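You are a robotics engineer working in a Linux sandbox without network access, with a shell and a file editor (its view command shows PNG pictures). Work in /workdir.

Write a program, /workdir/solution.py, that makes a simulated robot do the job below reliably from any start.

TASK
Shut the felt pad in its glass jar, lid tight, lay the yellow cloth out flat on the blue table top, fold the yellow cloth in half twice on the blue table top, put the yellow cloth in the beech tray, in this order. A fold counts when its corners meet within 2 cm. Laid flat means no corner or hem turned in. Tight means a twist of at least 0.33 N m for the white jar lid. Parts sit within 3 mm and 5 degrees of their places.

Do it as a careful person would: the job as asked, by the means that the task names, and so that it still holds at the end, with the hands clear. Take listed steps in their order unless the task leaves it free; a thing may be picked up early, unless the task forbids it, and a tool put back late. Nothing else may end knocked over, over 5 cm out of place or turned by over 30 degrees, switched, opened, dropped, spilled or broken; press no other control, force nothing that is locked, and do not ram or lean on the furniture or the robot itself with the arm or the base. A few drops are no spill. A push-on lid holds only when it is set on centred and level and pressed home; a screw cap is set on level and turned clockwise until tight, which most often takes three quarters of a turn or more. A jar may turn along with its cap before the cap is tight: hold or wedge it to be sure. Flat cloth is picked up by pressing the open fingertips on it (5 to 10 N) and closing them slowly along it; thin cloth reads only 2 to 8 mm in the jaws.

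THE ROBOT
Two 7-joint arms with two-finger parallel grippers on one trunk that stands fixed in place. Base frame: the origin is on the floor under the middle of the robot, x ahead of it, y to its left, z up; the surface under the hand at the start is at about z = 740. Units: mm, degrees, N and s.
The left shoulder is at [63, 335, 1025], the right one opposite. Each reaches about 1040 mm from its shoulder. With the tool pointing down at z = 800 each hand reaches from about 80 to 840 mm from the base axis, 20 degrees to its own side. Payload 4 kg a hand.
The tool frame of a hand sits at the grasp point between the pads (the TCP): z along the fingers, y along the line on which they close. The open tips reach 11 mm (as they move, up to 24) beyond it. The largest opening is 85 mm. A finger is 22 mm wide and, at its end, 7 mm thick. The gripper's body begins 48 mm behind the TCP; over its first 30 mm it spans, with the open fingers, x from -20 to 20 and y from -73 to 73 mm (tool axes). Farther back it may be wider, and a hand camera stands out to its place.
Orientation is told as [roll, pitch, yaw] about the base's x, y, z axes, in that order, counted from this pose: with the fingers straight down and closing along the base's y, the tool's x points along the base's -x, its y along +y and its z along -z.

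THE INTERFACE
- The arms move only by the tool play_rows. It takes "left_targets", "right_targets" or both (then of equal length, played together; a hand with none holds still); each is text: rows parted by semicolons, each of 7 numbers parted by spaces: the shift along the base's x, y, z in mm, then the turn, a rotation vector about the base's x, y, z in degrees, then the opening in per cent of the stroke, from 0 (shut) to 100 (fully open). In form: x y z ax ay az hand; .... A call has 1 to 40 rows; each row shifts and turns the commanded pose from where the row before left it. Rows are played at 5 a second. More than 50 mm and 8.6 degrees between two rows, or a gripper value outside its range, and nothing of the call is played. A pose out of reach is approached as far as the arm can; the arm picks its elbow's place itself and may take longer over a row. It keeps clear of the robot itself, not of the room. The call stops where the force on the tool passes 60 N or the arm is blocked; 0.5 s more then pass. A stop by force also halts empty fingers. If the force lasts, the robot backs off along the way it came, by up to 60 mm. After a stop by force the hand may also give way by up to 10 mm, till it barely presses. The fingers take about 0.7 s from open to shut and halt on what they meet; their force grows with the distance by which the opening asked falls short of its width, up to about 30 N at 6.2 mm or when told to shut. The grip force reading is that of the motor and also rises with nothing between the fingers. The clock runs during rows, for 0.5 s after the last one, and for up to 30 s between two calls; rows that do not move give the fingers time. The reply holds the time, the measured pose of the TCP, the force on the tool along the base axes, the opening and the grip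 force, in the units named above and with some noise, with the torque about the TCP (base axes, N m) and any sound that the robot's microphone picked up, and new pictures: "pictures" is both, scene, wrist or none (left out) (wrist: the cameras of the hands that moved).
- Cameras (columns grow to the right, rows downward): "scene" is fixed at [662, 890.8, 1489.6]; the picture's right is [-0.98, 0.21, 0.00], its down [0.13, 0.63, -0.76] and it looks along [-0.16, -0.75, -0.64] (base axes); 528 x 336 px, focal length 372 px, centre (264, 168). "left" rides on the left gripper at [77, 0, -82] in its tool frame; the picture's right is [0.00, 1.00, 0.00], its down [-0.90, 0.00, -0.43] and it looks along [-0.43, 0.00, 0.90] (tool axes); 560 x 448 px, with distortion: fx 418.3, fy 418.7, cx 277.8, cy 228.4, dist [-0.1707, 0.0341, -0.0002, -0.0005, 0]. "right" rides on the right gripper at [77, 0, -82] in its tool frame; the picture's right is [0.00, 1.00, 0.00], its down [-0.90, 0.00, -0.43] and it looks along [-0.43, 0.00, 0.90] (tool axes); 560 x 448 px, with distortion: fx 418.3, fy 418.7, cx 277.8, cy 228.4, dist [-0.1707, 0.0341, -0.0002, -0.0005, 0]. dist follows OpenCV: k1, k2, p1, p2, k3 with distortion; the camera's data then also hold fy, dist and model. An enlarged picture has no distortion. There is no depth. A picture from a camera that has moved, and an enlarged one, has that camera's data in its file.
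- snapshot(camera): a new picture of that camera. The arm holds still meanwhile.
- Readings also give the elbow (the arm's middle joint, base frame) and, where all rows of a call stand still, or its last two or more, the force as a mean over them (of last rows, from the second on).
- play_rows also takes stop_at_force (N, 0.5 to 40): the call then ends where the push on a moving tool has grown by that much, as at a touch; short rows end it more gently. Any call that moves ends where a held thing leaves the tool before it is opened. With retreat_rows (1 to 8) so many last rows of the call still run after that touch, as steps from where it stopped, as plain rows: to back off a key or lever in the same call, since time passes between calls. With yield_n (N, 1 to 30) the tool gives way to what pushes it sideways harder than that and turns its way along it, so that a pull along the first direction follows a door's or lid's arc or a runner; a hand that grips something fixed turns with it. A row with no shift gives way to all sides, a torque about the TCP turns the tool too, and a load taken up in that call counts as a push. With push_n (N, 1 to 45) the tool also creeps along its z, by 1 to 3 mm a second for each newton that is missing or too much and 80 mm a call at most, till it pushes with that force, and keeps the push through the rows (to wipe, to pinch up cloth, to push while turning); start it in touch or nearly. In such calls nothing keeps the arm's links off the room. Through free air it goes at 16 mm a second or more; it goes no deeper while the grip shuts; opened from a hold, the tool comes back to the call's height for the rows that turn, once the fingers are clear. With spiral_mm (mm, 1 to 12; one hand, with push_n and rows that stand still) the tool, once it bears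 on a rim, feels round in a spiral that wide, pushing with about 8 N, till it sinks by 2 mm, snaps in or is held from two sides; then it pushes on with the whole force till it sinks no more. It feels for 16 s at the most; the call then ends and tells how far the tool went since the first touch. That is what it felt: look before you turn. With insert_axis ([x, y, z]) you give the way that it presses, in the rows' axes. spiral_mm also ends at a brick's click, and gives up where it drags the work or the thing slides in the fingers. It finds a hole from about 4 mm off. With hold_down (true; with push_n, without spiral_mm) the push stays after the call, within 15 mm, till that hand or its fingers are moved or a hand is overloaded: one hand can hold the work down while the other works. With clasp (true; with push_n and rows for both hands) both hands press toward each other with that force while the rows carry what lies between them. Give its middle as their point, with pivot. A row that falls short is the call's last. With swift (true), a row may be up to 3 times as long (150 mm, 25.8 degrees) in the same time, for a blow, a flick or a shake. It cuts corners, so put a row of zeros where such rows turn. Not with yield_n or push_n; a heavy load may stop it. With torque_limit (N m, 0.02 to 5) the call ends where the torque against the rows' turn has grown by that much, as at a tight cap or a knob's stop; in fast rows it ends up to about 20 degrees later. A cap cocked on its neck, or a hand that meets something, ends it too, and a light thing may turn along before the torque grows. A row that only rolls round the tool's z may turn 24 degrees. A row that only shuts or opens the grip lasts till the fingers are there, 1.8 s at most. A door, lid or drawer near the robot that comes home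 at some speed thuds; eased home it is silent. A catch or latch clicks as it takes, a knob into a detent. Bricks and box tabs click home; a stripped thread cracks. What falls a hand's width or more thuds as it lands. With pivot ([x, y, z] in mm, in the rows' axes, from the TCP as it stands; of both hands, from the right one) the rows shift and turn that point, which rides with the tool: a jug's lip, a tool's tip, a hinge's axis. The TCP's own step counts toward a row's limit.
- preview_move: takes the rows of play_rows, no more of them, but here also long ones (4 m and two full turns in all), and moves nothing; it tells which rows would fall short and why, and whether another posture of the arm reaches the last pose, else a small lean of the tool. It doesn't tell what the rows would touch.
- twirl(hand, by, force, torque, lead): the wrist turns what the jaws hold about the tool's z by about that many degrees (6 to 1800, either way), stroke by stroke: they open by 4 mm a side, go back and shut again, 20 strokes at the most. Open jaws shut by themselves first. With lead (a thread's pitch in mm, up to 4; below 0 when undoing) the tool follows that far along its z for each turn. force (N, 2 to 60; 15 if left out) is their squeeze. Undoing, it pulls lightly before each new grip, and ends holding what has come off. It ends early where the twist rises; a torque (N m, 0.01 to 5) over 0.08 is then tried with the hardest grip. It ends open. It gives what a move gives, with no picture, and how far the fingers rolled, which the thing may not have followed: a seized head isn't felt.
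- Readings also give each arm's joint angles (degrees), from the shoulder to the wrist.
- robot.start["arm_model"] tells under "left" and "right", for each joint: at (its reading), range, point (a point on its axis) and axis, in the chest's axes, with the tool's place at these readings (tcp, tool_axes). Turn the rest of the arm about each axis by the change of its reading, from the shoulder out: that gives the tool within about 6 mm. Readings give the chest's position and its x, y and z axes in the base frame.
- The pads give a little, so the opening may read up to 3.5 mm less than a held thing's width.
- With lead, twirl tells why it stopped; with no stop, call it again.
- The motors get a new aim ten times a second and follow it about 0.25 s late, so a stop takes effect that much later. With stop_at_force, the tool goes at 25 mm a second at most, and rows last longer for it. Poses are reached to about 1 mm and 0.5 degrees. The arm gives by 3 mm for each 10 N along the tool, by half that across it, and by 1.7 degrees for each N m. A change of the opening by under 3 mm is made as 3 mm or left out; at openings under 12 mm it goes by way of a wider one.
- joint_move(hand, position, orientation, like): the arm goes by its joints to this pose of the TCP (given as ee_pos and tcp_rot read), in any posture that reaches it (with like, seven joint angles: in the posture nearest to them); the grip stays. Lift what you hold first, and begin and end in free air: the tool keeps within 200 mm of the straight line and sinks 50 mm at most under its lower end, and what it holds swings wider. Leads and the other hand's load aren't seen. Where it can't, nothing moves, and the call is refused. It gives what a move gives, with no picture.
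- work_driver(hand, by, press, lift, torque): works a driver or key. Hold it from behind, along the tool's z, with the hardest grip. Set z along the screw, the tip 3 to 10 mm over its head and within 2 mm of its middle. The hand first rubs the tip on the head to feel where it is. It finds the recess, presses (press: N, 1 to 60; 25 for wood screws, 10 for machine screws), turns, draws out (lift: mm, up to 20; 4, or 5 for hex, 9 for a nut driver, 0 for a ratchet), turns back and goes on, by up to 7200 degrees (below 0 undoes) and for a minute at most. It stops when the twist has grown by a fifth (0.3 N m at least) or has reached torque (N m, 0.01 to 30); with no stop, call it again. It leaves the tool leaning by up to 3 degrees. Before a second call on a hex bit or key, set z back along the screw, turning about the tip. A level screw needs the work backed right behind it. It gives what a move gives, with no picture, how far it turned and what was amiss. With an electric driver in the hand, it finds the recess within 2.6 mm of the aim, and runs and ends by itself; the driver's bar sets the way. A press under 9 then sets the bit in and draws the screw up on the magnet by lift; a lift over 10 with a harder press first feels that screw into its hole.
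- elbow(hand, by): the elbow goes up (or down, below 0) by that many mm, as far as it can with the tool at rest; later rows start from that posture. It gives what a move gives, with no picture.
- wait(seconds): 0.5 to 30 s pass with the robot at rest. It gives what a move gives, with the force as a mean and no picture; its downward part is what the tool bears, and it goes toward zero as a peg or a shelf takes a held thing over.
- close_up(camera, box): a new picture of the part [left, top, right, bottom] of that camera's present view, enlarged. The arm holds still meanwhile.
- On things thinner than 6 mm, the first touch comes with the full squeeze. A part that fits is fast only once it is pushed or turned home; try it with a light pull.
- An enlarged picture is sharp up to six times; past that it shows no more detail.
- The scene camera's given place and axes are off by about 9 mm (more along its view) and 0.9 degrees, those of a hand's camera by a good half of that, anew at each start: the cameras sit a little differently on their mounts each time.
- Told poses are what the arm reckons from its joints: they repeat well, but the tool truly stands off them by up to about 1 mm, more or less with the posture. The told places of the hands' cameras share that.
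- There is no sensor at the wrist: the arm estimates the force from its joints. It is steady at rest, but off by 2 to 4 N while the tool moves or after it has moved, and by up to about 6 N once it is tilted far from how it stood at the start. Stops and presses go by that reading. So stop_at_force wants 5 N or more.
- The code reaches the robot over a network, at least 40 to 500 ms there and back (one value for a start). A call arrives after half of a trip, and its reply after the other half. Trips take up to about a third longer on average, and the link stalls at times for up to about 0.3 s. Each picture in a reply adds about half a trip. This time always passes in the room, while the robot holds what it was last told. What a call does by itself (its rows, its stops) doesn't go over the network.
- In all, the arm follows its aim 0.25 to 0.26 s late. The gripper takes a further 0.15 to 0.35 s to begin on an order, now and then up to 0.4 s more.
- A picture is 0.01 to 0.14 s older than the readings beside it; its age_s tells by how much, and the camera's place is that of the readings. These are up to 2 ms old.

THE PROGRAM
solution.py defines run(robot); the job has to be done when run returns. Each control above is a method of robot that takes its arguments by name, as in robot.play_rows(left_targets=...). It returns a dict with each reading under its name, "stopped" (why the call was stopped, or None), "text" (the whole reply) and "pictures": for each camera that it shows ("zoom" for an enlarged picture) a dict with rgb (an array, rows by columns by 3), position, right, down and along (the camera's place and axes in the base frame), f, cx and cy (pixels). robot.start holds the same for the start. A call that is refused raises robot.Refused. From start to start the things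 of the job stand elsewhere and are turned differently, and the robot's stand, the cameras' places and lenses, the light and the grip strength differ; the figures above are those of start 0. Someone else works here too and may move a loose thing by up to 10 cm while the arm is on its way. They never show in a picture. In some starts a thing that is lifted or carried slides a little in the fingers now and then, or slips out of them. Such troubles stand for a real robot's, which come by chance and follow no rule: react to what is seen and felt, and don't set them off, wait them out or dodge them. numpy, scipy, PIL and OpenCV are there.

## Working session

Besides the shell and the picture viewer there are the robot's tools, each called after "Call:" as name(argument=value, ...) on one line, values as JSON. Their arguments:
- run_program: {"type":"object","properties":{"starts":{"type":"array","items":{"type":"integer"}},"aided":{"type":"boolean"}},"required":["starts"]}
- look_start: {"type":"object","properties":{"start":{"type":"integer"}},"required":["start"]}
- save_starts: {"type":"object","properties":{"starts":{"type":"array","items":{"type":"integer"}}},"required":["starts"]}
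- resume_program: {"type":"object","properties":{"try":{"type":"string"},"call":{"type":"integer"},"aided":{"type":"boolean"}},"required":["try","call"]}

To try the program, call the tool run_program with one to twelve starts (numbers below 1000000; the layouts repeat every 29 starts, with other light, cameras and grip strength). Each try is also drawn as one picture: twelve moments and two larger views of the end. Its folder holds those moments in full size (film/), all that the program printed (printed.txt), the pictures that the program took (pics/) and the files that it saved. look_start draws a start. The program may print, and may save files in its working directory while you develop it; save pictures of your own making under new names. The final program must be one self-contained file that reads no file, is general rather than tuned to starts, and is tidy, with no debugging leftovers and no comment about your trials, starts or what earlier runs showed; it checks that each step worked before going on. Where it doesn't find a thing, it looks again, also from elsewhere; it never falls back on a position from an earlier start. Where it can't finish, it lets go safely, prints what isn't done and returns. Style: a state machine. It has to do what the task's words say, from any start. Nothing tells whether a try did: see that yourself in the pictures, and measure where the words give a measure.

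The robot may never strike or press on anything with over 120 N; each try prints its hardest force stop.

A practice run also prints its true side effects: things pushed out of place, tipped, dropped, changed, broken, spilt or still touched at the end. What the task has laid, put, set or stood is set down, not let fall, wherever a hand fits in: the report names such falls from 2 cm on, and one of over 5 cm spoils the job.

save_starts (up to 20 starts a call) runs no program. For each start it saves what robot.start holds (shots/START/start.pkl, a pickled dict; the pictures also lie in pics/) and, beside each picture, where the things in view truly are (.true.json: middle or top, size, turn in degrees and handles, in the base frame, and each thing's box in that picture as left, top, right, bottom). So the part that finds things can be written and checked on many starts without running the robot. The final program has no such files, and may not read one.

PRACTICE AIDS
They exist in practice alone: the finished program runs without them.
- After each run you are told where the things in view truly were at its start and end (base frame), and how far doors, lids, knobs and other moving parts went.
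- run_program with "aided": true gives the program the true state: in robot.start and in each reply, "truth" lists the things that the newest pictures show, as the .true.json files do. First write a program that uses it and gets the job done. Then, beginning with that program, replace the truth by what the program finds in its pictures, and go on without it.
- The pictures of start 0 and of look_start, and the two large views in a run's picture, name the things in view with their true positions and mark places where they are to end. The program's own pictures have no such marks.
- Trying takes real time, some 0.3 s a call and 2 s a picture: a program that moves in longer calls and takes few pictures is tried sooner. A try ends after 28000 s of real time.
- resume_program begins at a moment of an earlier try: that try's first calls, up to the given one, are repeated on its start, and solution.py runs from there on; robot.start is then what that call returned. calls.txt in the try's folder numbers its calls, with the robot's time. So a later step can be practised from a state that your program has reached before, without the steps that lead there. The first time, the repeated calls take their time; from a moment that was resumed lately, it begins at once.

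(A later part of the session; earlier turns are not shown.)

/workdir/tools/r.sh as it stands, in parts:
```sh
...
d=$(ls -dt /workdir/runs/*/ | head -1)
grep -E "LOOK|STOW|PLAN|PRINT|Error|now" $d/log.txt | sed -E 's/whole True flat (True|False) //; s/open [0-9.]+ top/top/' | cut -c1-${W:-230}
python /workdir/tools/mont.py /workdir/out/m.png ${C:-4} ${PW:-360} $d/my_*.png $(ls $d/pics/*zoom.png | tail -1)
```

```bash
cd /workdir; for r in 062_start102 068_start132 068_start140 074_start161 074_start155 076_start189 076_start178 068_start127 068_start120; do echo == $r; grep -E "PLAN|LOOK|PULL|PRINT" runs/$r/log.txt | sed -E 's/ whole True flat/ /; s/TRUE.*//; s/miss None//; s/PLAN fold False//; s/ +/ /g' | awk '/LOOK/{printf "%s%s %s ", (NR>1?"\n":""), $3, substr($4,1,1); next} {printf "%s", $0}' | cut -c1-150; echo; done
```

```text
== 062_start102
0.191 F  span 97->370.0 cost 123 turn 6 way 0 edge [-280 0] l[-11 19] cl-159 tilt0 r[-22 -77] cl29 tilt40
0.457 F  span 277->378.0 cost 336 turn 55 way -180 edge [ 5 -20] l[67 80] cl-55 tilt0 r[-160 -77] cl24 tilt48
0.992 F 
1.001 F  span 306->378.0 cost 339 turn -3 way -180 edge [ 31 -20] l[-270 149] cl4 tilt16 r[-253 -155] cl34 tilt48
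1.010 T  PLAN fold True span 334->0.0 cost 177 turn 92 way 90 edge [ -97 -209] l[-144 139] cl-2 tilt16 r[-154 -194] cl-2 tilt32
0.510 F  PLAN fold True span 159->0.0 cost 194 turn 21 way 22 edge [-194 -69] l[-90 -31] cl2 tilt0 r[ -85 -189] cl2 tilt40
0.261 F 
0.261 F PRINT The job is done.

== 068_start132
0.225 F  span 149->370.0 cost 175 turn -33 way -180 edge [ -5 -14] l[-46 98] cl-32 tilt0 r[ 35 -25] cl4 tilt48
0.282 F  span 153->0.0 cost 154 turn -45 flip way -180 edge [ -5 -89] l[-331 -29] cl-134 tilt0 r[-223 -138] cl-133 tilt48
0.539 F  span 169->0.0 cost 177 turn -86 way -180 edge [ -5 -78] l[-207 -128] cl86 tilt0 r[ -38 -141] cl58 tilt40
0.706 F  span 280->0.0 cost 137 turn 2 flip way -180 edge [ -5 -23] l[-74 99] cl-180 tilt0 r[ -83 -181] cl176 tilt24
0.701 F  span 289->378.0 cost 206 turn -1 whole way 0 edge [-291 -20] l[-107 139] cl178 tilt8 r[ -99 -149] cl-178 tilt32PRINT flatten: the fingers cau
0.693 F  span 294->378.0 cost 206 turn -2 whole way 0 edge [-291 -20] l[-88 136] cl-172 tilt8 r[ -79 -157] cl-175 tilt32
0.881 F  span 307->378.0 cost 201 turn 2 whole way 0 edge [-291 -20] l[ 22 138] cl-177 tilt8 r[ 9 -168] cl180 tilt24
0.904 F 
0.904 F  span 316->378.0 cost 205 turn 4 whole way 0 edge [-291 -20] l[ 12 153] cl175 tilt16 r[ -10 -161] cl177 tilt24
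0.901 F 
0.911 F  span 316->378.0 cost 195 turn 0 whole way 0 edge [-291 0] l[ 40 111] cl178 tilt0 r[ 39 -204] cl179 tilt16
0.911 F 
1.011 F  span 353->378.0 cost 220 turn 3 whole way 0 edge [-277 -20] l[ 11 201] cl176 tilt40 r[ -3 -150] cl177 tilt24
1.005 F 
1.006 T  PLAN fold True span 352->0.0 cost 185 turn 92 way 90 edge [-148 -209] l[-126 187] cl-2 tilt24 r[-141 -164] cl-2 tilt40
0.519 F  span 308->378.0 cost 274 turn 87 whole way 0 edge [-277 -20] l[ 24 -147] cl90 tilt0 r[-282 -162] cl45 tilt48

== 068_start140
PRINT pad: the jar is not where it wasPRINT lid: stopped in row 7 (left hand): the held thing left the tool; the commanded pose is now the measured on
0.263 F  span 178->370.0 cost 179 turn -13 way -180 edge [-12 -14] l[-50 149] cl-10 tilt16 r[ -8 -23] cl9 tilt48
0.464 F  span 273->0.0 cost 123 turn -4 way -180 edge [-12 0] l[-325 128] cl8 tilt0 r[-306 -143] cl28 tilt48
0.506 F  span 330->378.0 cost 235 turn 7 whole way 0 edge [-338 -20] l[-218 146] cl175 tilt16 r[-260 -181] cl-170 tilt40
0.992 F 
1.003 T  PLAN fold True span 353->0.0 cost 160 turn 92 way 90 edge [-175 -209] l[-124 138] cl-2 tilt8 r[-134 -214] cl-2 tilt24
0.500 F  span 319->378.0 cost 270 turn 84 whole way 0 edge [-324 0] l[ 3 -127] cl95 tilt0 r[-313 -161] cl65 tilt48
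0.986 F  span 349->378.0 cost 215 turn 8 whole way 0 edge [-324 -20] l[-32 162] cl172 tilt24 r[ -81 -183] cl173 tilt24
0.927 F 
0.951 F  span 352->378.0 cost 202 turn -1 whole way 0 edge [-338 -20] l[-43 135] cl178 tilt8 r[ -38 -216] cl-168 tilt16
0.937 F  span 357->378.0 cost 206 turn -0 whole way 0 edge [-324 -20] l[-28 157] cl178 tilt16 r[ -27 -199] cl-169 tilt16
0.959 F  span 361->378.0 cost 206 turn 0 whole way 0 edge [-324 -20] l[-37 155] cl177 tilt16 r[ -37 -205] cl-176 tilt16
0.966 F  span 298->378.0 cost 260 turn 89 whole way 0 edge [-338 -20] l[ 10 -158] cl89 tilt0 r[-287 -164] cl62 tilt48
0.931 F 
0.937 F  span 323->378.0 cost 199 turn -1 whole way 0 edge [-338 -20] l[-23 121] cl179 tilt0 r[ -18 -201] cl-177 tilt16

== 074_start161
0.224 F  span 187->370.0 cost 165 turn -31 way -180 edge [ -8 -19] l[-53 100] cl-42 tilt0 r[ 43 -60] cl-174 tilt40PRINT flatten: the fingers caught no
0.233 F  span 157->370.0 cost 173 turn -28 way -180 edge [-8 0] l[-34 97] cl26 tilt0 r[ 38 -41] cl171 tilt48
0.441 F  span 265->0.0 cost 171 turn 11 flip way -180 edge [ -8 -31] l[-173 101] cl171 tilt0 r[-223 -159] cl-163 tilt40
0.804 F  span 269->378.0 cost 297 turn 6 whole way -180 edge [-8 0] l[-239 110] cl-11 tilt0 r[-269 -156] cl46 tilt48
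0.842 F  span 306->378.0 cost 202 turn 3 whole way 0 edge [-294 -25] l[-111 103] cl178 tilt0 r[-125 -201] cl178 tilt32
0.919 F  span 313->378.0 cost 293 turn 2 whole way -180 edge [ -8 -25] l[-214 158] cl-2 tilt16 r[-227 -154] cl29 tilt40
0.920 F 
1.000 F  span 325->378.0 cost 188 turn 4 whole way 0 edge [-294 -25] l[-17 122] cl176 tilt0 r[ -42 -200] cl176 tilt16
0.938 F 
0.971 F  span 309->378.0 cost 298 turn 8 whole way -180 edge [ 46 -25] l[-176 139] cl-9 tilt8 r[-221 -166] cl24 tilt40
0.948 F 
0.933 F  span 332->378.0 cost 201 turn -6 whole way 0 edge [-294 -25] l[-74 143] cl-173 tilt16 r[ -39 -186] cl-173 tilt24
0.877 F  span 308->378.0 cost 286 turn -3 whole way -180 edge [ 6 -25] l[-230 126] cl2 tilt0 r[-213 -181] cl36 tilt32PRINT flatten: joint_move was ref
0.979 F 
1.002 T  PLAN fold True span 331->0.0 cost 647 turn -5 way 0 edge [-154 -37] l[-164 182] cl5 tilt24 r[-133 -146] cl5 tilt40
0.496 F 
0.495 F 
0.500 F 

== 074_start155
0.256 F  span 209->370.0 cost 181 turn -56 way -180 edge [-4 0] l[-144 40] cl-11 tilt0 r[ 28 -76] cl178 tilt40
0.469 F  span 347->378.0 cost 313 turn -2 whole way -180 edge [-38 0] l[-305 169] cl22 tilt16 r[-292 -177] cl56 tilt48
0.472 F  span 0->0.0 cost 63 turn 28 way -180 edge [ -4 -50] l[-322 191] cl2 tilt32
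0.333 F  span 340->378.0 cost 304 turn -76 whole way -180 edge [-38 0] l[-318 -38] cl53 tilt0 r[ 11 -119] cl56 tilt40
0.389 F  span 0->0.0 cost 80 turn 110 way -180 edge [ -4 -50] l[-321 201] cl-35 tilt40
0.454 F  span 150->370.0 cost 180 turn -22 flip way -180 edge [-4 0] l[-58 -11] cl-117 tilt0 r[ -1 -150] cl164 tilt32
0.576 F  span 218->0.0 cost 221 turn 24 flip way -180 edge [ -4 -55] l[-72 -25] cl150 tilt0 r[-161 -225] cl-141 tilt32
0.673 F  span 280->378.0 cost 227 turn 2 whole way 0 edge [-330 -21] l[-78 78] cl-179 tilt0 r[ -89 -201] cl176 tilt24
0.736 F  span 312->378.0 cost 250 turn 3 whole way 0 edge [-295 0] l[-38 143] cl178 tilt16 r[ -53 -168] cl175 tilt32
0.724 F  span 325->378.0 cost 226 turn -14 whole way 0 edge [-321 0] l[-73 117] cl-177 tilt0 r[ 6 -196] cl-158 tilt16
0.731 F  span 283->378.0 cost 302 turn 13 whole way -180 edge [-38 0] l[-118 129] cl-24 tilt0 r[-184 -145] cl35 tilt40
0.854 F  span 343->378.0 cost 244 turn -9 whole way 0 edge [-295 0] l[-172 199] cl-168 tilt40 r[-118 -139] cl-175 tilt40
0.807 F  span 313->378.0 cost 321 turn 7 whole way -180 edge [-38 -21] l[-186 151] cl-17 tilt16 r[-223 -159] cl41 tilt48
0.764 F  span 321->378.0 cost 244 turn -4 whole way 0 edge [-295 -21] l[-190 130] cl-177 tilt0 r[-170 -189] cl-148 tilt32

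== 076_start189
0.193 F  span 97->370.0 cost 135 turn 7 flip way -180 edge [3 0] l[-6 24] cl-158 tilt8 r[-18 -71] cl31 tilt48
0.383 F  span 261->370.0 cost 155 turn -15 flip way -180 edge [ 3 -18] l[-285 124] cl-135 tilt0 r[-216 -127] cl-157 tilt48
0.335 F  span 261->0.0 cost 175 turn -83 way -180 edge [3 0] l[-267 -136] cl91 tilt0 r[ -8 -167] cl69 tilt40
0.414 F  span 278->378.0 cost 313 turn -3 whole way -180 edge [3 0] l[-310 146] cl1 tilt16 r[-296 -131] cl38 tilt48
0.442 F  span 91->0.0 cost 239 turn 25 flip way -180 edge [ 3 -95] l[-151 9] cl125 tilt0 r[-190 -73] cl29 tilt48
0.383 F  span 245->0.0 cost 169 turn -79 way -180 edge [ 3 -28] l[-286 -86] cl73 tilt0 r[ -45 -132] cl66 tilt48
0.427 F  span 270->0.0 cost 147 turn -16 way -180 edge [ 3 -28] l[-331 98] cl25 tilt0 r[-258 -161] cl41 tilt48
0.474 F  span 156->0.0 cost 145 turn -15 flip way -180 edge [ 28 -90] l[-200 31] cl-162 tilt0 r[-159 -119] cl-163 tilt40
0.586 F  span 161->0.0 cost 139 turn 5 flip way -180 edge [ 28 -89] l[-24 55] cl175 tilt0 r[ -37 -105] cl177 tilt40
0.561 F  span 122->0.0 cost 251 turn -103 flip way -180 edge [ 3 -77] l[-161 -63] cl-88 tilt0 r[-43 -36] cl-156 tilt48
0.505 F  span 243->0.0 cost 191 turn -110 way -180 edge [ 3 -20] l[-274 -166] cl122 tilt0 r[-46 -83] cl171 tilt48
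0.487 F  span 275->378.0 cost 309 turn 10 whole way -180 edge [ 3 -24] l[-251 135] cl21 tilt0 r[-298 -135] cl46 tilt48
0.393 F  span 0->0.0 cost 33 turn 4 flip way -180 edge [ 3 -49] l[-209 -13] cl-139 tilt0

== 076_start178
0.241 F  span 132->370.0 cost 103 turn -16 way 0 edge [-269 -16] l[ -2 -12] cl151 tilt48 r[-39 113] cl-114 tilt0
0.479 F  span 259->370.0 cost 90 turn 21 way 0 edge [-269 -16] l[ -69 -157] cl111 tilt16 r[24 83] cl-121 tilt0
0.436 F  span 253->0.0 cost 94 turn 40 way -180 edge [ 16 -27] l[-91 -73] cl-39 tilt40 r[ 73 118] cl-42 tilt0
0.456 F  span 252->378.0 cost 209 turn -89 whole way -180 edge [16 0] l[ -55 -101] cl125 tilt40 r[-307 -96] cl81 tilt0PRINT flatten: the fingers caugh
0.448 F  span 268->378.0 cost 210 turn -92 whole way -180 edge [16 0] l[-45 -97] cl120 tilt40 r[-313 -105] cl83 tilt0
0.494 F  span 0->0.0 cost 31 turn -68 way -180 edge [ 16 -50] r[-354 -125] cl113 tilt0
0.325 F  span 299->378.0 cost 218 turn -81 whole way -180 edge [16 0] l[ -6 -92] cl119 tilt40 r[-301 -45] cl91 tilt0
0.361 F  span 202->0.0 cost 136 turn -27 way 0 edge [-269 0] l[-251 -74] cl-155 tilt32 r[-344 104] cl-147 tilt16
0.428 F  span 245->378.0 cost 248 turn 14 whole way 0 edge [-269 -22] l[ -15 -114] cl142 tilt24 r[ 45 122] cl-134 tilt0
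0.470 F  span 257->0.0 cost 96 turn 38 way -180 edge [16 0] l[ -99 -109] cl-20 tilt24 r[56 94] cl-48 tilt0
0.827 F  span 310->378.0 cost 195 turn -4 whole way 0 edge [-269 -22] l[ -60 -174] cl-180 tilt16 r[-80 134] cl-174 tilt8
0.964 F  PULL True
1.001 F  PULL False

== 068_start127
0.209 F  span 183->370.0 cost 107 turn -59 way -180 edge [ 1 -16] l[ 76 -68] cl140 tilt48 r[-80 25] cl-49 tilt0
0.420 F  span 312->378.0 cost 232 turn -24 whole way 0 edge [-284 -22] l[-184 -123] cl-160 tilt32 r[-310 161] cl-158 tilt24
0.794 F  span 309->378.0 cost 235 turn 2 whole way 0 edge [-284 -22] l[ 21 -168] cl146 tilt24 r[ 30 140] cl176 tilt8
0.858 F  span 342->378.0 cost 239 turn 2 whole way 0 edge [-269 -22] l[ 27 -189] cl144 tilt32 r[ 41 152] cl173 tilt16
0.816 F  span 287->378.0 cost 245 turn -4 whole way 0 edge [-284 -22] l[ 22 -149] cl156 tilt40 r[ 5 136] cl179 tilt8
0.740 F  span 295->378.0 cost 110 turn -59 whole way 90 edge [-141 -211] l[-159 -84] cl-23 tilt32 r[ -5 166] cl-30 tilt0
0.838 F  span 327->378.0 cost 241 turn 89 whole way 0 edge [-269 0] l[-350 -125] cl57 tilt24 r[ -23 -121] cl92 tilt0
0.998 F 
1.007 T  PLAN fold True span 354->0.0 cost 121 turn -88 way 90 edge [-141 -211] l[-103 -199] cl178 tilt16 r[-88 153] cl178 tilt0PRINT second_fold: sto
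0.504 F  PLAN fold True span 147->0.0 cost 128 turn 5 way 0 edge [-217 -124] l[-154 -191] cl-5 tilt40 r[-143 -44] cl-5 tilt0
0.309 F  span 0->0.0 cost 33 turn 45 way -180 edge [ 2 -50] r[-208 -60] cl0 tilt0
0.512 F  span 301->378.0 cost 151 turn -1 whole way 90 edge [-140 -211] l[-315 -13] cl-38 tilt48 r[-14 -10] cl-99 tilt0
0.507 F  span 138->0.0 cost 175 turn -4 flip way 90 edge [-205 -211] l[-150 -19] cl149 tilt48 r[-13 -9] cl83 tilt0
0.317 F  span 183->370.0 cost 90 turn 28 way 0 edge [-283 0] l[-261 -143] cl120 tilt16 r[-175 18] cl168 tilt0

== 068_start120
0.239 F  span 125->370.0 cost 109 turn -10 way -180 edge [22 0] l[-19 -7] cl141 tilt48 r[-42 115] cl-114 tilt0
0.414 F  span 344->378.0 cost 117 turn -86 whole way 90 edge [ -82 -205] l[-262 -179] cl-23 tilt8 r[-235 162] cl-30 tilt24
0.455 F  span 288->0.0 cost 94 turn 52 way 0 edge [-263 0] l[-172 -81] cl129 tilt32 r[54 97] cl139 tilt0
0.865 F  span 293->0.0 cost 75 turn 5 way -180 edge [22 0] l[-190 -128] cl-0 tilt16 r[-167 162] cl-3 tilt0
0.916 F 
0.895 F  span 294->0.0 cost 98 turn 85 way 0 edge [-263 0] l[-348 -156] cl95 tilt0 r[ -55 -129] cl96 tilt0
0.883 F  span 334->378.0 cost 153 turn -2 whole way -180 edge [22 0] l[-199 -185] cl-1 tilt8 r[-210 147] cl2 tilt8
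1.014 F  span 337->378.0 cost 159 turn -1 whole way -180 edge [22 0] l[-282 -173] cl1 tilt8 r[-287 164] cl2 tilt24
1.000 T  PLAN fold True span 333->0.0 cost 130 turn -89 way 90 edge [-120 -205] l[-164 -170] cl-1 tilt8 r[-156 162] cl-1 tilt0
0.500 F  span 298->378.0 cost 198 turn -85 whole way -180 edge [ 22 -16] l[ 8 -153] cl116 tilt24 r[-287 -126] cl86 tilt0
0.582 F  span 315->378.0 cost 160 turn -2 whole way -180 edge [22 0] l[-290 -172] cl-2 tilt8 r[-300 142] cl2 tilt24
0.972 F 
1.006 T  PLAN fold True span 331->0.0 cost 126 turn -90 way 90 edge [-120 -205] l[-211 -212] cl-0 tilt0 r[-209 119] cl-0 tilt0
0.500 F  span 295->378.0 cost 199 turn -88 whole way -180 edge [ 22 -16] l[ 12 -152] cl119 tilt24 r[-283 -143] cl89 tilt0
0.977 F  span 310->378.0 cost 156 turn 4 whole way -180 edge [22 0] l[-289 -179] cl-4 tilt8 r[-267 129] cl-3 tilt16
0.972 F 
```

```bash
cd /workdir; for r in 068_start120 068_start132 068_start140 068_start127 074_start145 074_start161 062_start102 062_start98 076_start200; do echo == $r; awk '/^STATE/{st=$2} /PLAN fold True/&&st=="flatten"{p=1; print prev} /LOOK/{prev=$0; if(p){print; p=0}} p&&/PLAN| now |follow<|slip_off/' runs/$r/log.txt | sed -E 's/ +/ /g; s/whole True flat//; s/open [0-9.]+ top//; s/Mz[-0-9.]+//g; s/diag.*//' | cut -c1-215; done 2>&1 | head -120
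```

```text
== 068_start120
 LOOK share 1.000  True sides [370. 355. 373. 354.] miss None TRUE  749.0 q [[355, -377, 743], [599, -632, 741], [863, -371, 743], [622, -115, 741]] sides [352, 371, 351, 374] 
 PLAN fold True span 333->0.0 cost 130 turn -89 way 90 edge [-120 -205] l[-164 -170] cl-1 tilt8 r[-156 162] cl-1 tilt0
[316] 771.2s 16r follow<lay_down |l [ 644.7 -194.7 989.7] h-135 l[ 17 -17] F[-1.9 -0.3 0.8]  gap 2.4/39 |r [ 422.8 -429.5 992.3] h45 l[0 0] F[2.3 2.9 0.1]  gap 2.4/39
[317] 773.0s 5r follow<lay_down |l [ 517.4 -120.7 996. ] h-135 l[0 0] F[-0.3 1. 0.6]  gap 2.4/39 |r [ 290.4 -345.8 994.6] h45 l[0 0] F[ 1.1 0.8 -1.5]  gap 2.4/39
[319] 777.6s 13r follow<lay_down |l [ 640.7 -242. 796.2] h-135 l[ 17 -17] F[-1.8 0.9 0.7]  gap 2.4/39 |r [ 429.9 -486.2 793.1] h45 l[-26 25] F[ 0.6 1.7 -1.9]  gap 2.4/39
[320] 778.9s 3r follow<lay_down |l [ 655.3 -257.3 770.3] h-135 l[ 17 -17] F[-0.8 1.6 2.3]  gap 2.4/39 |r [ 444.5 -501.5 768.4] h45 l[-26 25] F[ 1.3 2.6 -1.4]  gap 2.4/38
[321] 782.0s 12r slip_off<lay_down |l [ 650.6 -251.8 859.7] h-135 l[ 17 -17] F[-0.9 1.3 1.5]  gap 24.0/0 |r [ 455.8 -512. 857.8] h45 l[-25 25] F[ 0.7 1. -1.8]  gap 24.4/0
 LOOK share 0.500  False sides [357. 181. 357. 186.] miss 17 TRUE  759.0 q [[582, -141, 743], [316, -371, 743], [316, -370, 741], [596, -148, 743]] sides [351, 2, 357, 15] 
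 LOOK share 1.006  True sides [374. 354. 373. 353.] miss None TRUE  752.0 q [[870, -304, 741], [623, -53, 741], [363, -314, 752], [607, -568, 741]] sides [352, 368, 352, 372] 
 PLAN fold True span 331->0.0 cost 126 turn -90 way 90 edge [-120 -205] l[-211 -212] cl-0 tilt0 r[-209 119] cl-0 tilt0
[420] 992.2s 16r follow<lay_down |l [ 652. -187.8 991.8] h-135 l[ 18 -17] F[-1.2 -1. 0.7]  gap 2.4/38 |r [ 423.9 -428.9 995.5] h-135 l[0 0] F[1.8 0.5 0.2]  gap 2.4/39
[421] 994.0s 5r follow<lay_down |l [ 524.5 -111.9 996.4] h-135 l[0 0] F[-0.3 0.7 -0.6]  gap 2.4/39 |r [ 290.3 -346.4 995.5] h-135 l[0 0] F[ 3.1 1.8 -0.9]  gap 2.4/39
[423] 999.8s 13r follow<lay_down |l [ 649.5 -236.1 795.8] h-135 l[ 17 -17] F[-2.9 0.2 -0.9]  gap 2.4/38 |r [ 431.9 -486.4 794.3] h-135 l[-25 25] F[ 1. 2.4 -1.3]  gap 2.4/39
[424] 1001.0s 3r follow<lay_down |l [ 662.9 -250.2 770.9] h-135 l[ 17 -17] F[-1.7 0.2 0.9]  gap 2.4/38 |r [ 445.7 -501.4 769.7] h-135 l[-25 25] F[ 1.4 1.7 -0.9]  gap 2.4/39
[425] 1004.7s 12r slip_off<lay_down |l [ 657.8 -245.3 860.8] h-135 l[ 17 -17] F[-1. 0.8 1.7]  gap 23.6/0 |r [ 457. -512.6 857.1] h-135 l[-26 26] F[ 1.7 0.8 -0.8]  gap 24.0/0
 LOOK share 0.500  False sides [361. 177. 355. 182.] miss 31 TRUE  775.0 q [[340, -404, 741], [588, -151, 743], [564, -136, 750], [311, -378, 741]] sides [354, 29, 350, 38] 
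== 068_start132
 LOOK share 1.006  True sides [371. 353. 377. 353.] miss None TRUE  747.0 q [[249, 582, 741], [490, 323, 741], [757, 573, 741], [525, 837, 742]] sides [353, 365, 351, 375] 
 PLAN fold True span 352->0.0 cost 185 turn 92 way 90 edge [-148 -209] l[-126 187] cl-2 tilt24 r[-141 -164] cl-2 tilt40
[435] 1091.3s 21r follow<lay_down |l [360.2 568.5 984.3] h-44 l[0 0] F[0.3 0.4 0.6]  gap 2.1/42 |r [599.8 310.6 979. ] h136 l[25 25] F[0.5 0.2 2.2]  gap 2.5/16
[436] 1093.4s 6r follow<lay_down |l [175.6 533.7 986. ] h-44 l[0 0] F[0.7 1.7 4.4]  gap 2.1/42 |r [426.8 278.5 986.9] h136 l[ 0 17] F[-0.2 0.2 0.6]  gap 2.5/16
[438] 1099.6s 15r follow<lay_down |l [311.6 671.6 789.7] h-44 l[-33 -34] F[1.3 0.5 2.7]  gap 2.1/42 |r [539.7 402. 794.5] h135 l[25 26] F[0.5 0.8 1.5]  gap 2.5/16
[439] 1101.1s 3r follow<lay_down |l [322.9 682.7 770.2] h-45 l[-26 -26] F[0.6 0.6 2. ]  gap 2.1/42 |r [558.1 411.6 770.5] h135 l[17 34] F[-0.3 0.8 2.3]  gap 2.5/16
[440] 1104.3s 12r slip_off<lay_down |l [334.5 694.2 857.2] h-45 l[-25 -26] F[ 0.8 -0.6 2.5]  gap 23.9/0 |r [554.2 394.4 857.9] h135 l[17 34] F[1.3 0.1 1.7]  gap 23.9/0
 LOOK share 0.519  False sides [379. 178. 376. 187.] miss 36 TRUE  766.0 q [[474, 299, 741], [502, 317, 741], [218, 553, 741], [208, 561, 744]] sides [33, 369, 13, 373] 
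== 068_start140
 LOOK share 1.003  True sides [376. 346. 373. 355.] miss None TRUE  747.0 q [[253, 495, 741], [500, 239, 741], [769, 500, 741], [529, 748, 742]] sides [355, 374, 345, 374] 
 PLAN fold True span 353->0.0 cost 160 turn 92 way 90 edge [-175 -209] l[-124 138] cl-2 tilt8 r[-134 -214] cl-2 tilt24
[230] 600.2s 17r follow<lay_down |l [376.2 545.1 981.2] h-45 l[0 0] F[ 3. 0.7 -1. ]  gap 2.0/37 |r [614.3 286.2 976.7] h135 l[26 25] F[-0.4 -0.5 -2.4]  gap 2.3/37
[231] 602.4s 6r follow<lay_down |l [192.4 509.4 984.1] h-45 l[0 0] F[ 1.8 -0.9 -1.6]  gap 2.0/37 |r [440.3 256.3 984. ] h135 l[9 8] F[ 0.2 -0.1 -0.6]  gap 2.3/37
[233] 608.6s 15r follow<lay_down |l [330.4 645.9 789.8] h-45 l[-34 -34] F[ 1.3 0.3 -1.7]  gap 2.0/37 |r [556.5 373.5 792.3] h135 l[25 25] F[-0.9 -0.4 -2.3]  gap 2.3/37
[234] 610.0s 3r follow<lay_down |l [340.3 656.9 769.6] h-45 l[-25 -26] F[ 1.2 0.7 -1.7]  gap 2.0/36 |r [574.7 383.8 771.6] h135 l[17 34] F[-1.4 -1.4 -0.5]  gap 2.3/38
[235] 613.4s 12r slip_off<lay_down |l [351.1 669.1 857.6] h-45 l[-26 -26] F[-0.2 -0.2 -3. ]  gap 23.6/0 |r [568.9 367. 858.3] h135 l[17 34] F[-0.7 0.1 -1.5]  gap 23.6/0
 LOOK share 0.500  False sides [376. 183. 378. 162.] miss 32 TRUE  764.0 q [[506, 287, 742], [523, 285, 741], [227, 520, 745], [240, 548, 744]] sides [17, 377, 30, 372] 
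== 068_start127
 LOOK share 1.007  True sides [375. 354. 377. 347.] miss None TRUE  760.0 q [[226, -453, 741], [492, -223, 749], [744, -497, 741], [484, -721, 760]] sides [351, 372, 343, 372] 
 PLAN fold True span 354->0.0 cost 121 turn -88 way 90 edge [-141 -211] l[-103 -199] cl178 tilt16 r[-88 153] cl178 tilt0
[349] 814.3s 17r follow<lay_down |l [ 632.4 -200.5 981.7] h-135 l[ 17 -17] F[-1.5 -1.4 -2.3]  gap 2.4/21 |r [ 398.5 -450.5 984. ] h45 l[0 0] F[ 0. -2.8 1.1]  gap 2.4/20
[350] 816.2s 5r follow<lay_down |l [ 469.6 -160.6 983.4] h-135 l[0 0] F[ 0.5 -0.8 0.3]  gap 2.4/21 |r [ 228.3 -403.9 985.1] h45 l[0 0] F[-1.3 -1.8 -0.9]  gap 2.4/21
[352] 821.3s 15r follow<lay_down |l [ 587.2 -276.5 796.1] h-135 l[ 17 -17] F[ 0. -2.3 -1.5]  gap 2.4/21 |r [ 363.7 -538.9 789.4] h45 l[-34 34] F[ 1.4 -0.3 -0.9]  gap 2.4/21
[353] 822.5s 3r follow<lay_down |l [ 599.7 -290.9 770.3] h-134 l[ 17 -17] F[-0.2 -2. -0.2]  gap 2.4/20 |r [ 378.5 -552.9 767.2] h45 l[-34 34] F[-1.2 0. 0.9]  gap 2.4/21
[354] 825.9s 12r slip_off<lay_down |l [ 595.4 -285.4 862.1] h-135 l[ 17 -17] F[ 0.3 -2.3 0.2]  gap 24.3/0 |r [ 381.7 -554.3 823. ] h46 l[-37 37] F[ 1. -2.2 0.5]  gap 24.3/0
 ! the right forearm leant on something, up to 59 N | hardest press of base, trunk or arm so far: 54 N | stops so far: 1 | stopped in row 12 (right hand): the arm was blocked (forearm on something outside); the comm
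 ! the right forearm leant on something, up to 33 N | hardest press of base, trunk or arm so far: 54 N | stops so far: 2 | stopped in row 2 (right hand): the arm was blocked; the commanded pose is now the measured o
PRINT second_fold: stopped in row 2 (right hand): the arm was blocked; the commanded pose is now the measured one
 ! the right forearm leant on something, up to 70 N | hardest press of base, trunk or arm so far: 68 N | stops so far: 3 | stopped in row 2 (right hand): the arm was blocked (forearm on something outside); the comma
 ! the right forearm leant on something, up to 34 N | hardest press of base, trunk or arm so far: 68 N | stops so far: 4 | stopped in row 2 (right hand): the arm was blocked; the commanded pose is now the measured o
PRINT second_fold: stopped in row 2 (right hand): the arm was blocked; the commanded pose is now the measured one
 ! the right forearm leant on something, up to 57 N | hardest press of base, trunk or arm so far: 68 N | stops so far: 5 | stopped in row 2 (right hand): the arm was blocked (forearm on something outside); the comma
 LOOK share 0.504  False sides [378. 173. 379. 177.] miss 4 TRUE  761.0 q [[539, -180, 741], [548, -190, 741], [253, -426, 744], [263, -430, 761]] sides [13, 377, 20, 372] 
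== 074_start145
 LOOK share 1.003  True sides [375. 353. 370. 354.] miss None TRUE  758.0 q [[439, -125, 741], [788, -158, 741], [809, 211, 758], [465, 247, 741]] sides [350, 369, 346, 372] 
 PLAN fold True span 331->0.0 cost 107 turn 95 way 90 edge [-128 -214] l[-21 185] cl-5 tilt24 r[ -50 -144] cl-5 tilt24
[505] 1020.8s 18r follow<lay_down |l [501.9 171.6 992.2] h-90 l[0 0] F[-0.7 -1.1 -0.5]  gap 2.3/24 |r [ 501.9 -159.7 994.5] h90 l[0 0] F[0.5 0.3 0.1]  gap 2.3/25
[506] 1022.5s 6r follow<lay_down |l [349.4 315.4 994.8] h-90 l[0 0] F[-1.2 -2. -1. ]  gap 2.3/25 |r [346.9 -16. 996. ] h90 l[0 0] F[0.5 0.9 0.9]  gap 2.3/25
 now hung l 2.3/25 r 2.3/25  991.0 q [[335, -39, 814], [343, 312, 803], [325, 305, 810], [333, -40, 808]] sides [351, 20, 345, 6] 
[509] 1028.3s 18r follow<lay_down |l [549.7 315. 792.9] h-91 l[-36 0] F[-1.5 -1.7 -0.7]  gap 2.3/24 |r [548.6 -26.5 795.1] h90 l[-36 24] F[0.3 2.5 0.2]  gap 2.3/25
[510] 1029.4s 3r follow<lay_down |l [568.6 314.9 769. ] h-90 l[-36 0] F[-1.2 -2.2 -0.9]  gap 2.3/25 |r [567.3 -26.7 770.9] h90 l[-36 24] F[-0.2 2.6 0.6]  gap 2.3/25
 now landed l 2.3/25 r 2.3/25  766.0 q [[430, -35, 742], [390, 290, 741], [394, 315, 751], [384, -36, 741]] sides [327, 27, 351, 46] 
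[512] 1033.0s 13r slip_off<lay_down |l [588.6 314.8 860.1] h-90 l[-36 0] F[-1.2 -0.3 -2.3]  gap 24.4/0 |r [588.9 -47. 863. ] h90 l[-36 24] F[-0.1 2.1 -0.6]  gap 23.5/0
 LOOK share 0.493  False sides [360. 183. 353. 186.] miss 18 TRUE  760.0 q [[430, -35, 743], [390, 290, 741], [394, 315, 750], [384, -36, 741]] sides [327, 26, 351, 46] 
== 074_start161
 LOOK share 1.002  True sides [374. 349. 374. 356.] miss None TRUE  748.0 q [[468, 848, 741], [248, 579, 747], [529, 333, 745], [753, 608, 741]] sides [347, 373, 354, 372] 
 PLAN fold True span 331->0.0 cost 647 turn -5 way 0 edge [-154 -37] l[-164 182] cl5 tilt24 r[-133 -146] cl5 tilt40
[482] 1065.4s 9r follow<lay_down |l [626.8 536.3 995.8] h45 l[0 0] F[-2.9 -5.1 1. ]  gap 2.1/43 |r [388.6 291.3 990.4] h45 l[17 16] F[5.9 5.4 0.2]  gap 2.1/43
[483] 1067.8s 9r follow<lay_down |l [446. 805.2 997.3] h45 l[9 8] F[-2.7 -4.3 1.5]  gap 2.1/43 |r [222.2 547.6 989.2] h45 l[-8 59] F[ 5.5 1.8 -1. ]  gap 2.1/43
 now hung l 2.1/43 r 2.1/43  990.0 q [[436, 795, 806], [186, 559, 844], [234, 530, 804], [450, 808, 810]] sides [345, 68, 352, 19] 
[486] 1074.2s 21r follow<lay_down |l [686.1 560.3 792.7] h45 l[-17 51] F[-5.1 -3.8 3.2]  gap 2.1/43 |r [452.8 330.5 792.8] h45 l[-26 43] F[ 3.2 2.5 -1.7]  gap 2.1/43
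[487] 1075.4s 3r follow<lay_down |l [696.6 549.1 771.9] h45 l[-9 42] F[-2.7 -2.7 2.9]  gap 2.1/43 |r [470.4 315.2 767.4] h45 l[-26 42] F[0.8 1.9 1.9]  gap 2.1/42
 now landed l 2.1/43 r 2.1/42  763.0 q [[567, 678, 746], [331, 415, 747], [325, 426, 741], [574, 680, 749]] sides [353, 13, 355, 7] 
[489] 1078.8s 13r slip_off<lay_down |l [696.6 520.8 863. ] h45 l[-9 42] F[-1.3 -2.1 2.9]  gap 24.3/0 |r [485.1 286.3 856.1] h45 l[-26 42] F[ 1.2 0.2 -1.8]  gap 23.9/0
 LOOK share 0.496  False sides [350. 186. 360. 178.] miss 14 TRUE  764.0 q [[567, 676, 746], [330, 414, 747], [324, 424, 741], [574, 678, 749]] sides [353, 13, 356, 7] 
== 062_start102
 LOOK share 1.010  True sides [373. 355. 370. 357.] miss None TRUE  748.0 q [[475, 302, 741], [737, 541, 741], [478, 812, 743], [227, 570, 741]] sides [354, 374, 348, 365] 
 PLAN fold True span 334->0.0 cost 177 turn 92 way 90 edge [ -97 -209] l[-144 139] cl-2 tilt16 r[-154 -194] cl-2 tilt32
[214] 559.5s 19r follow<lay_down |l [400.1 541.5 995.2] h134 l[0 0] F[1.5 1. 1.1]  gap 1.4/37 |r [622.6 291.2 985.2] h134 l[26 25] F[-2. 1.4 1.3]  gap 2.5/37
[215] 561.3s 5r follow<lay_down |l [231.9 490.3 994.6] h135 l[0 0] F[ 2.8 -1. -0.7]  gap 1.4/37 |r [464. 247.5 994.1] h135 l[9 9] F[0.1 1.1 0.5]  gap 2.5/37
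[217] 566.8s 15r follow<lay_down |l [377.6 632. 790.2] h134 l[-34 -34] F[ 2.2 1.7 -1.4]  gap 1.4/36 |r [588.8 372.4 793. ] h134 l[26 25] F[-0.5 -0.3 0.7]  gap 2.5/37
[218] 568.2s 3r follow<lay_down |l [388.5 643.8 769.5] h134 l[-26 -25] F[1. 1.3 0.6]  gap 1.4/37 |r [606.9 381.6 772.4] h135 l[18 34] F[ 0.9 -0.4 2.7]  gap 2.5/36
[219] 571.5s 12r slip_off<lay_down |l [400.3 655.1 857.7] h135 l[-26 -25] F[0.5 3.4 0.6]  gap 24.1/0 |r [602.1 364.5 857.7] h135 l[17 34] F[ 0.3 -2. 0.8]  gap 24.1/0
 LOOK share 0.510  False sides [362. 188. 359. 186.] miss 7 TRUE  759.0 q [[543, 275, 741], [303, 510, 741], [268, 508, 741], [524, 266, 741]] sides [335, 35, 352, 21] 
== 062_start98
 LOOK share 0.994  True sides [372. 349. 374. 348.] miss None TRUE  755.0 q [[226, -453, 741], [483, -221, 741], [729, -497, 741], [474, -724, 755]] sides [346, 369, 341, 367] 
 PLAN fold True span 351->0.0 cost 119 turn -86 way 90 edge [-143 -212] l[-106 -197] cl176 tilt16 r[-84 153] cl176 tilt0
[155] 398.4s 16r follow<lay_down |l [ 625.5 -199.8 980.1] h-135 l[ 17 -17] F[-0.4 -1.7 -0.4]  gap 2.4/23 |r [ 390.2 -446.6 983.1] h45 l[0 0] F[0.7 0.4 0.5]  gap 2.4/24
[156] 400.7s 5r follow<lay_down |l [ 464. -156.6 982.5] h-136 l[0 0] F[1.3 0. 0.4]  gap 2.4/24 |r [ 222.8 -396.4 983.9] h45 l[0 0] F[ 0. 0.9 -1.6]  gap 2.4/24
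[158] 405.6s 15r follow<lay_down |l [ 578.9 -272.4 796.6] h-135 l[ 17 -17] F[-0.1 -0.7 -0.8]  gap 2.4/24 |r [ 355.9 -531.6 790.4] h44 l[-34 34] F[-0.8 -0.6 -0.8]  gap 2.4/24
[159] 407.6s 3r follow<lay_down |l [ 592.4 -286.9 769.8] h-135 l[ 17 -17] F[ 0.9 -0.9 -2. ]  gap 2.4/24 |r [ 369.7 -544.9 766.7] h45 l[-34 34] F[ 0.6 -1.1 -0.4]  gap 2.4/24
[160] 410.6s 12r slip_off<lay_down |l [ 587.1 -281.7 860. ] h-135 l[ 17 -17] F[ 1.2 -1.6 -1. ]  gap 23.5/0 |r [ 386.4 -561.8 850.8] h45 l[-34 34] F[-0.3 -0.8 -1.9]  gap 23.5/0
 LOOK share 0.495  False sides [381. 163. 377. 175.] miss 11 TRUE  776.0 q [[530, -179, 741], [543, -186, 743], [249, -417, 741], [254, -423, 756]] sides [14, 373, 16, 368] 
== 076_start200
 LOOK share 0.994  True sides [367. 351. 367. 349.] miss None TRUE  754.0 q [[835, -163, 742], [832, 184, 743], [467, 184, 744], [469, -167, 741]] sides [347, 365, 351, 366] 
 PLAN fold True span 328->0.0 cost 89 turn -0 way 90 edge [ -93 -222] l[-263 -4] cl90 tilt0 r[64 -4] cl90 tilt0
[448] 1071.3s 7r follow<lay_down |l [543.6 153.5 992.9] h-90 l[0 0] F[0.3 1.1 0.9]  gap 2.3/38 |r [ 542.9 -174.8 990.9] h-90 l[0 0] F[ 1.2 0.5 -1.5]  gap 2.3/18
[449] 1073.2s 5r follow<lay_down |l [390.6 167.5 992.4] h-90 l[0 0] F[-0.2 0.6 1.6]  gap 2.3/38 |r [ 389.1 -160.4 992.5] h-90 l[0 0] F[ 2.7 0.4 -0.3]  gap 2.3/17
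 now hung l 2.3/38 r 2.3/18  986.0 q [[389, -173, 797], [391, 179, 800], [384, 183, 797], [388, -164, 800]] sides [352, 8, 347, 9] 
[452] 1079.6s 17r follow<lay_down |l [582.6 166.8 796. ] h-90 l[-24 0] F[ 0.3 -0.6 1.6]  gap 2.3/38 |r [ 581.6 -160.4 795.7] h-90 l[-24 0] F[ 0.9 -0.3 -0.5]  gap 2.3/18
[453] 1081.0s 3r follow<lay_down |l [602.6 166.7 769.5] h-90 l[-24 0] F[ 0.5 -0.3 0.6]  gap 2.3/38 |r [ 601.4 -161.5 770. ] h-90 l[-24 0] F[ 0.4 -0.2 -0.3]  gap 2.3/17
 now landed l 2.3/38 r 2.3/17  764.0 q [[422, -175, 741], [425, 181, 741], [424, 184, 747], [423, -171, 743]] sides [356, 6, 355, 4] 
[455] 1085.0s 13r slip_off<lay_down |l [614. 167. 869.2] h-90 l[-24 0] F[ 1.1 -0.4 1.8]  gap 23.7/0 |r [ 613. -161.8 870.2] h-90 l[-24 0] F[ 0.8 -0.2 -0.3]  gap 23.7/0
 LOOK share 0.506  False sides [352. 188. 357. 188.] miss 2 TRUE  747.0 q [[422, -175, 741], [425, 181, 741], [424, 184, 747], [423, -171, 743]] sides [356, 6, 355, 4] 
```

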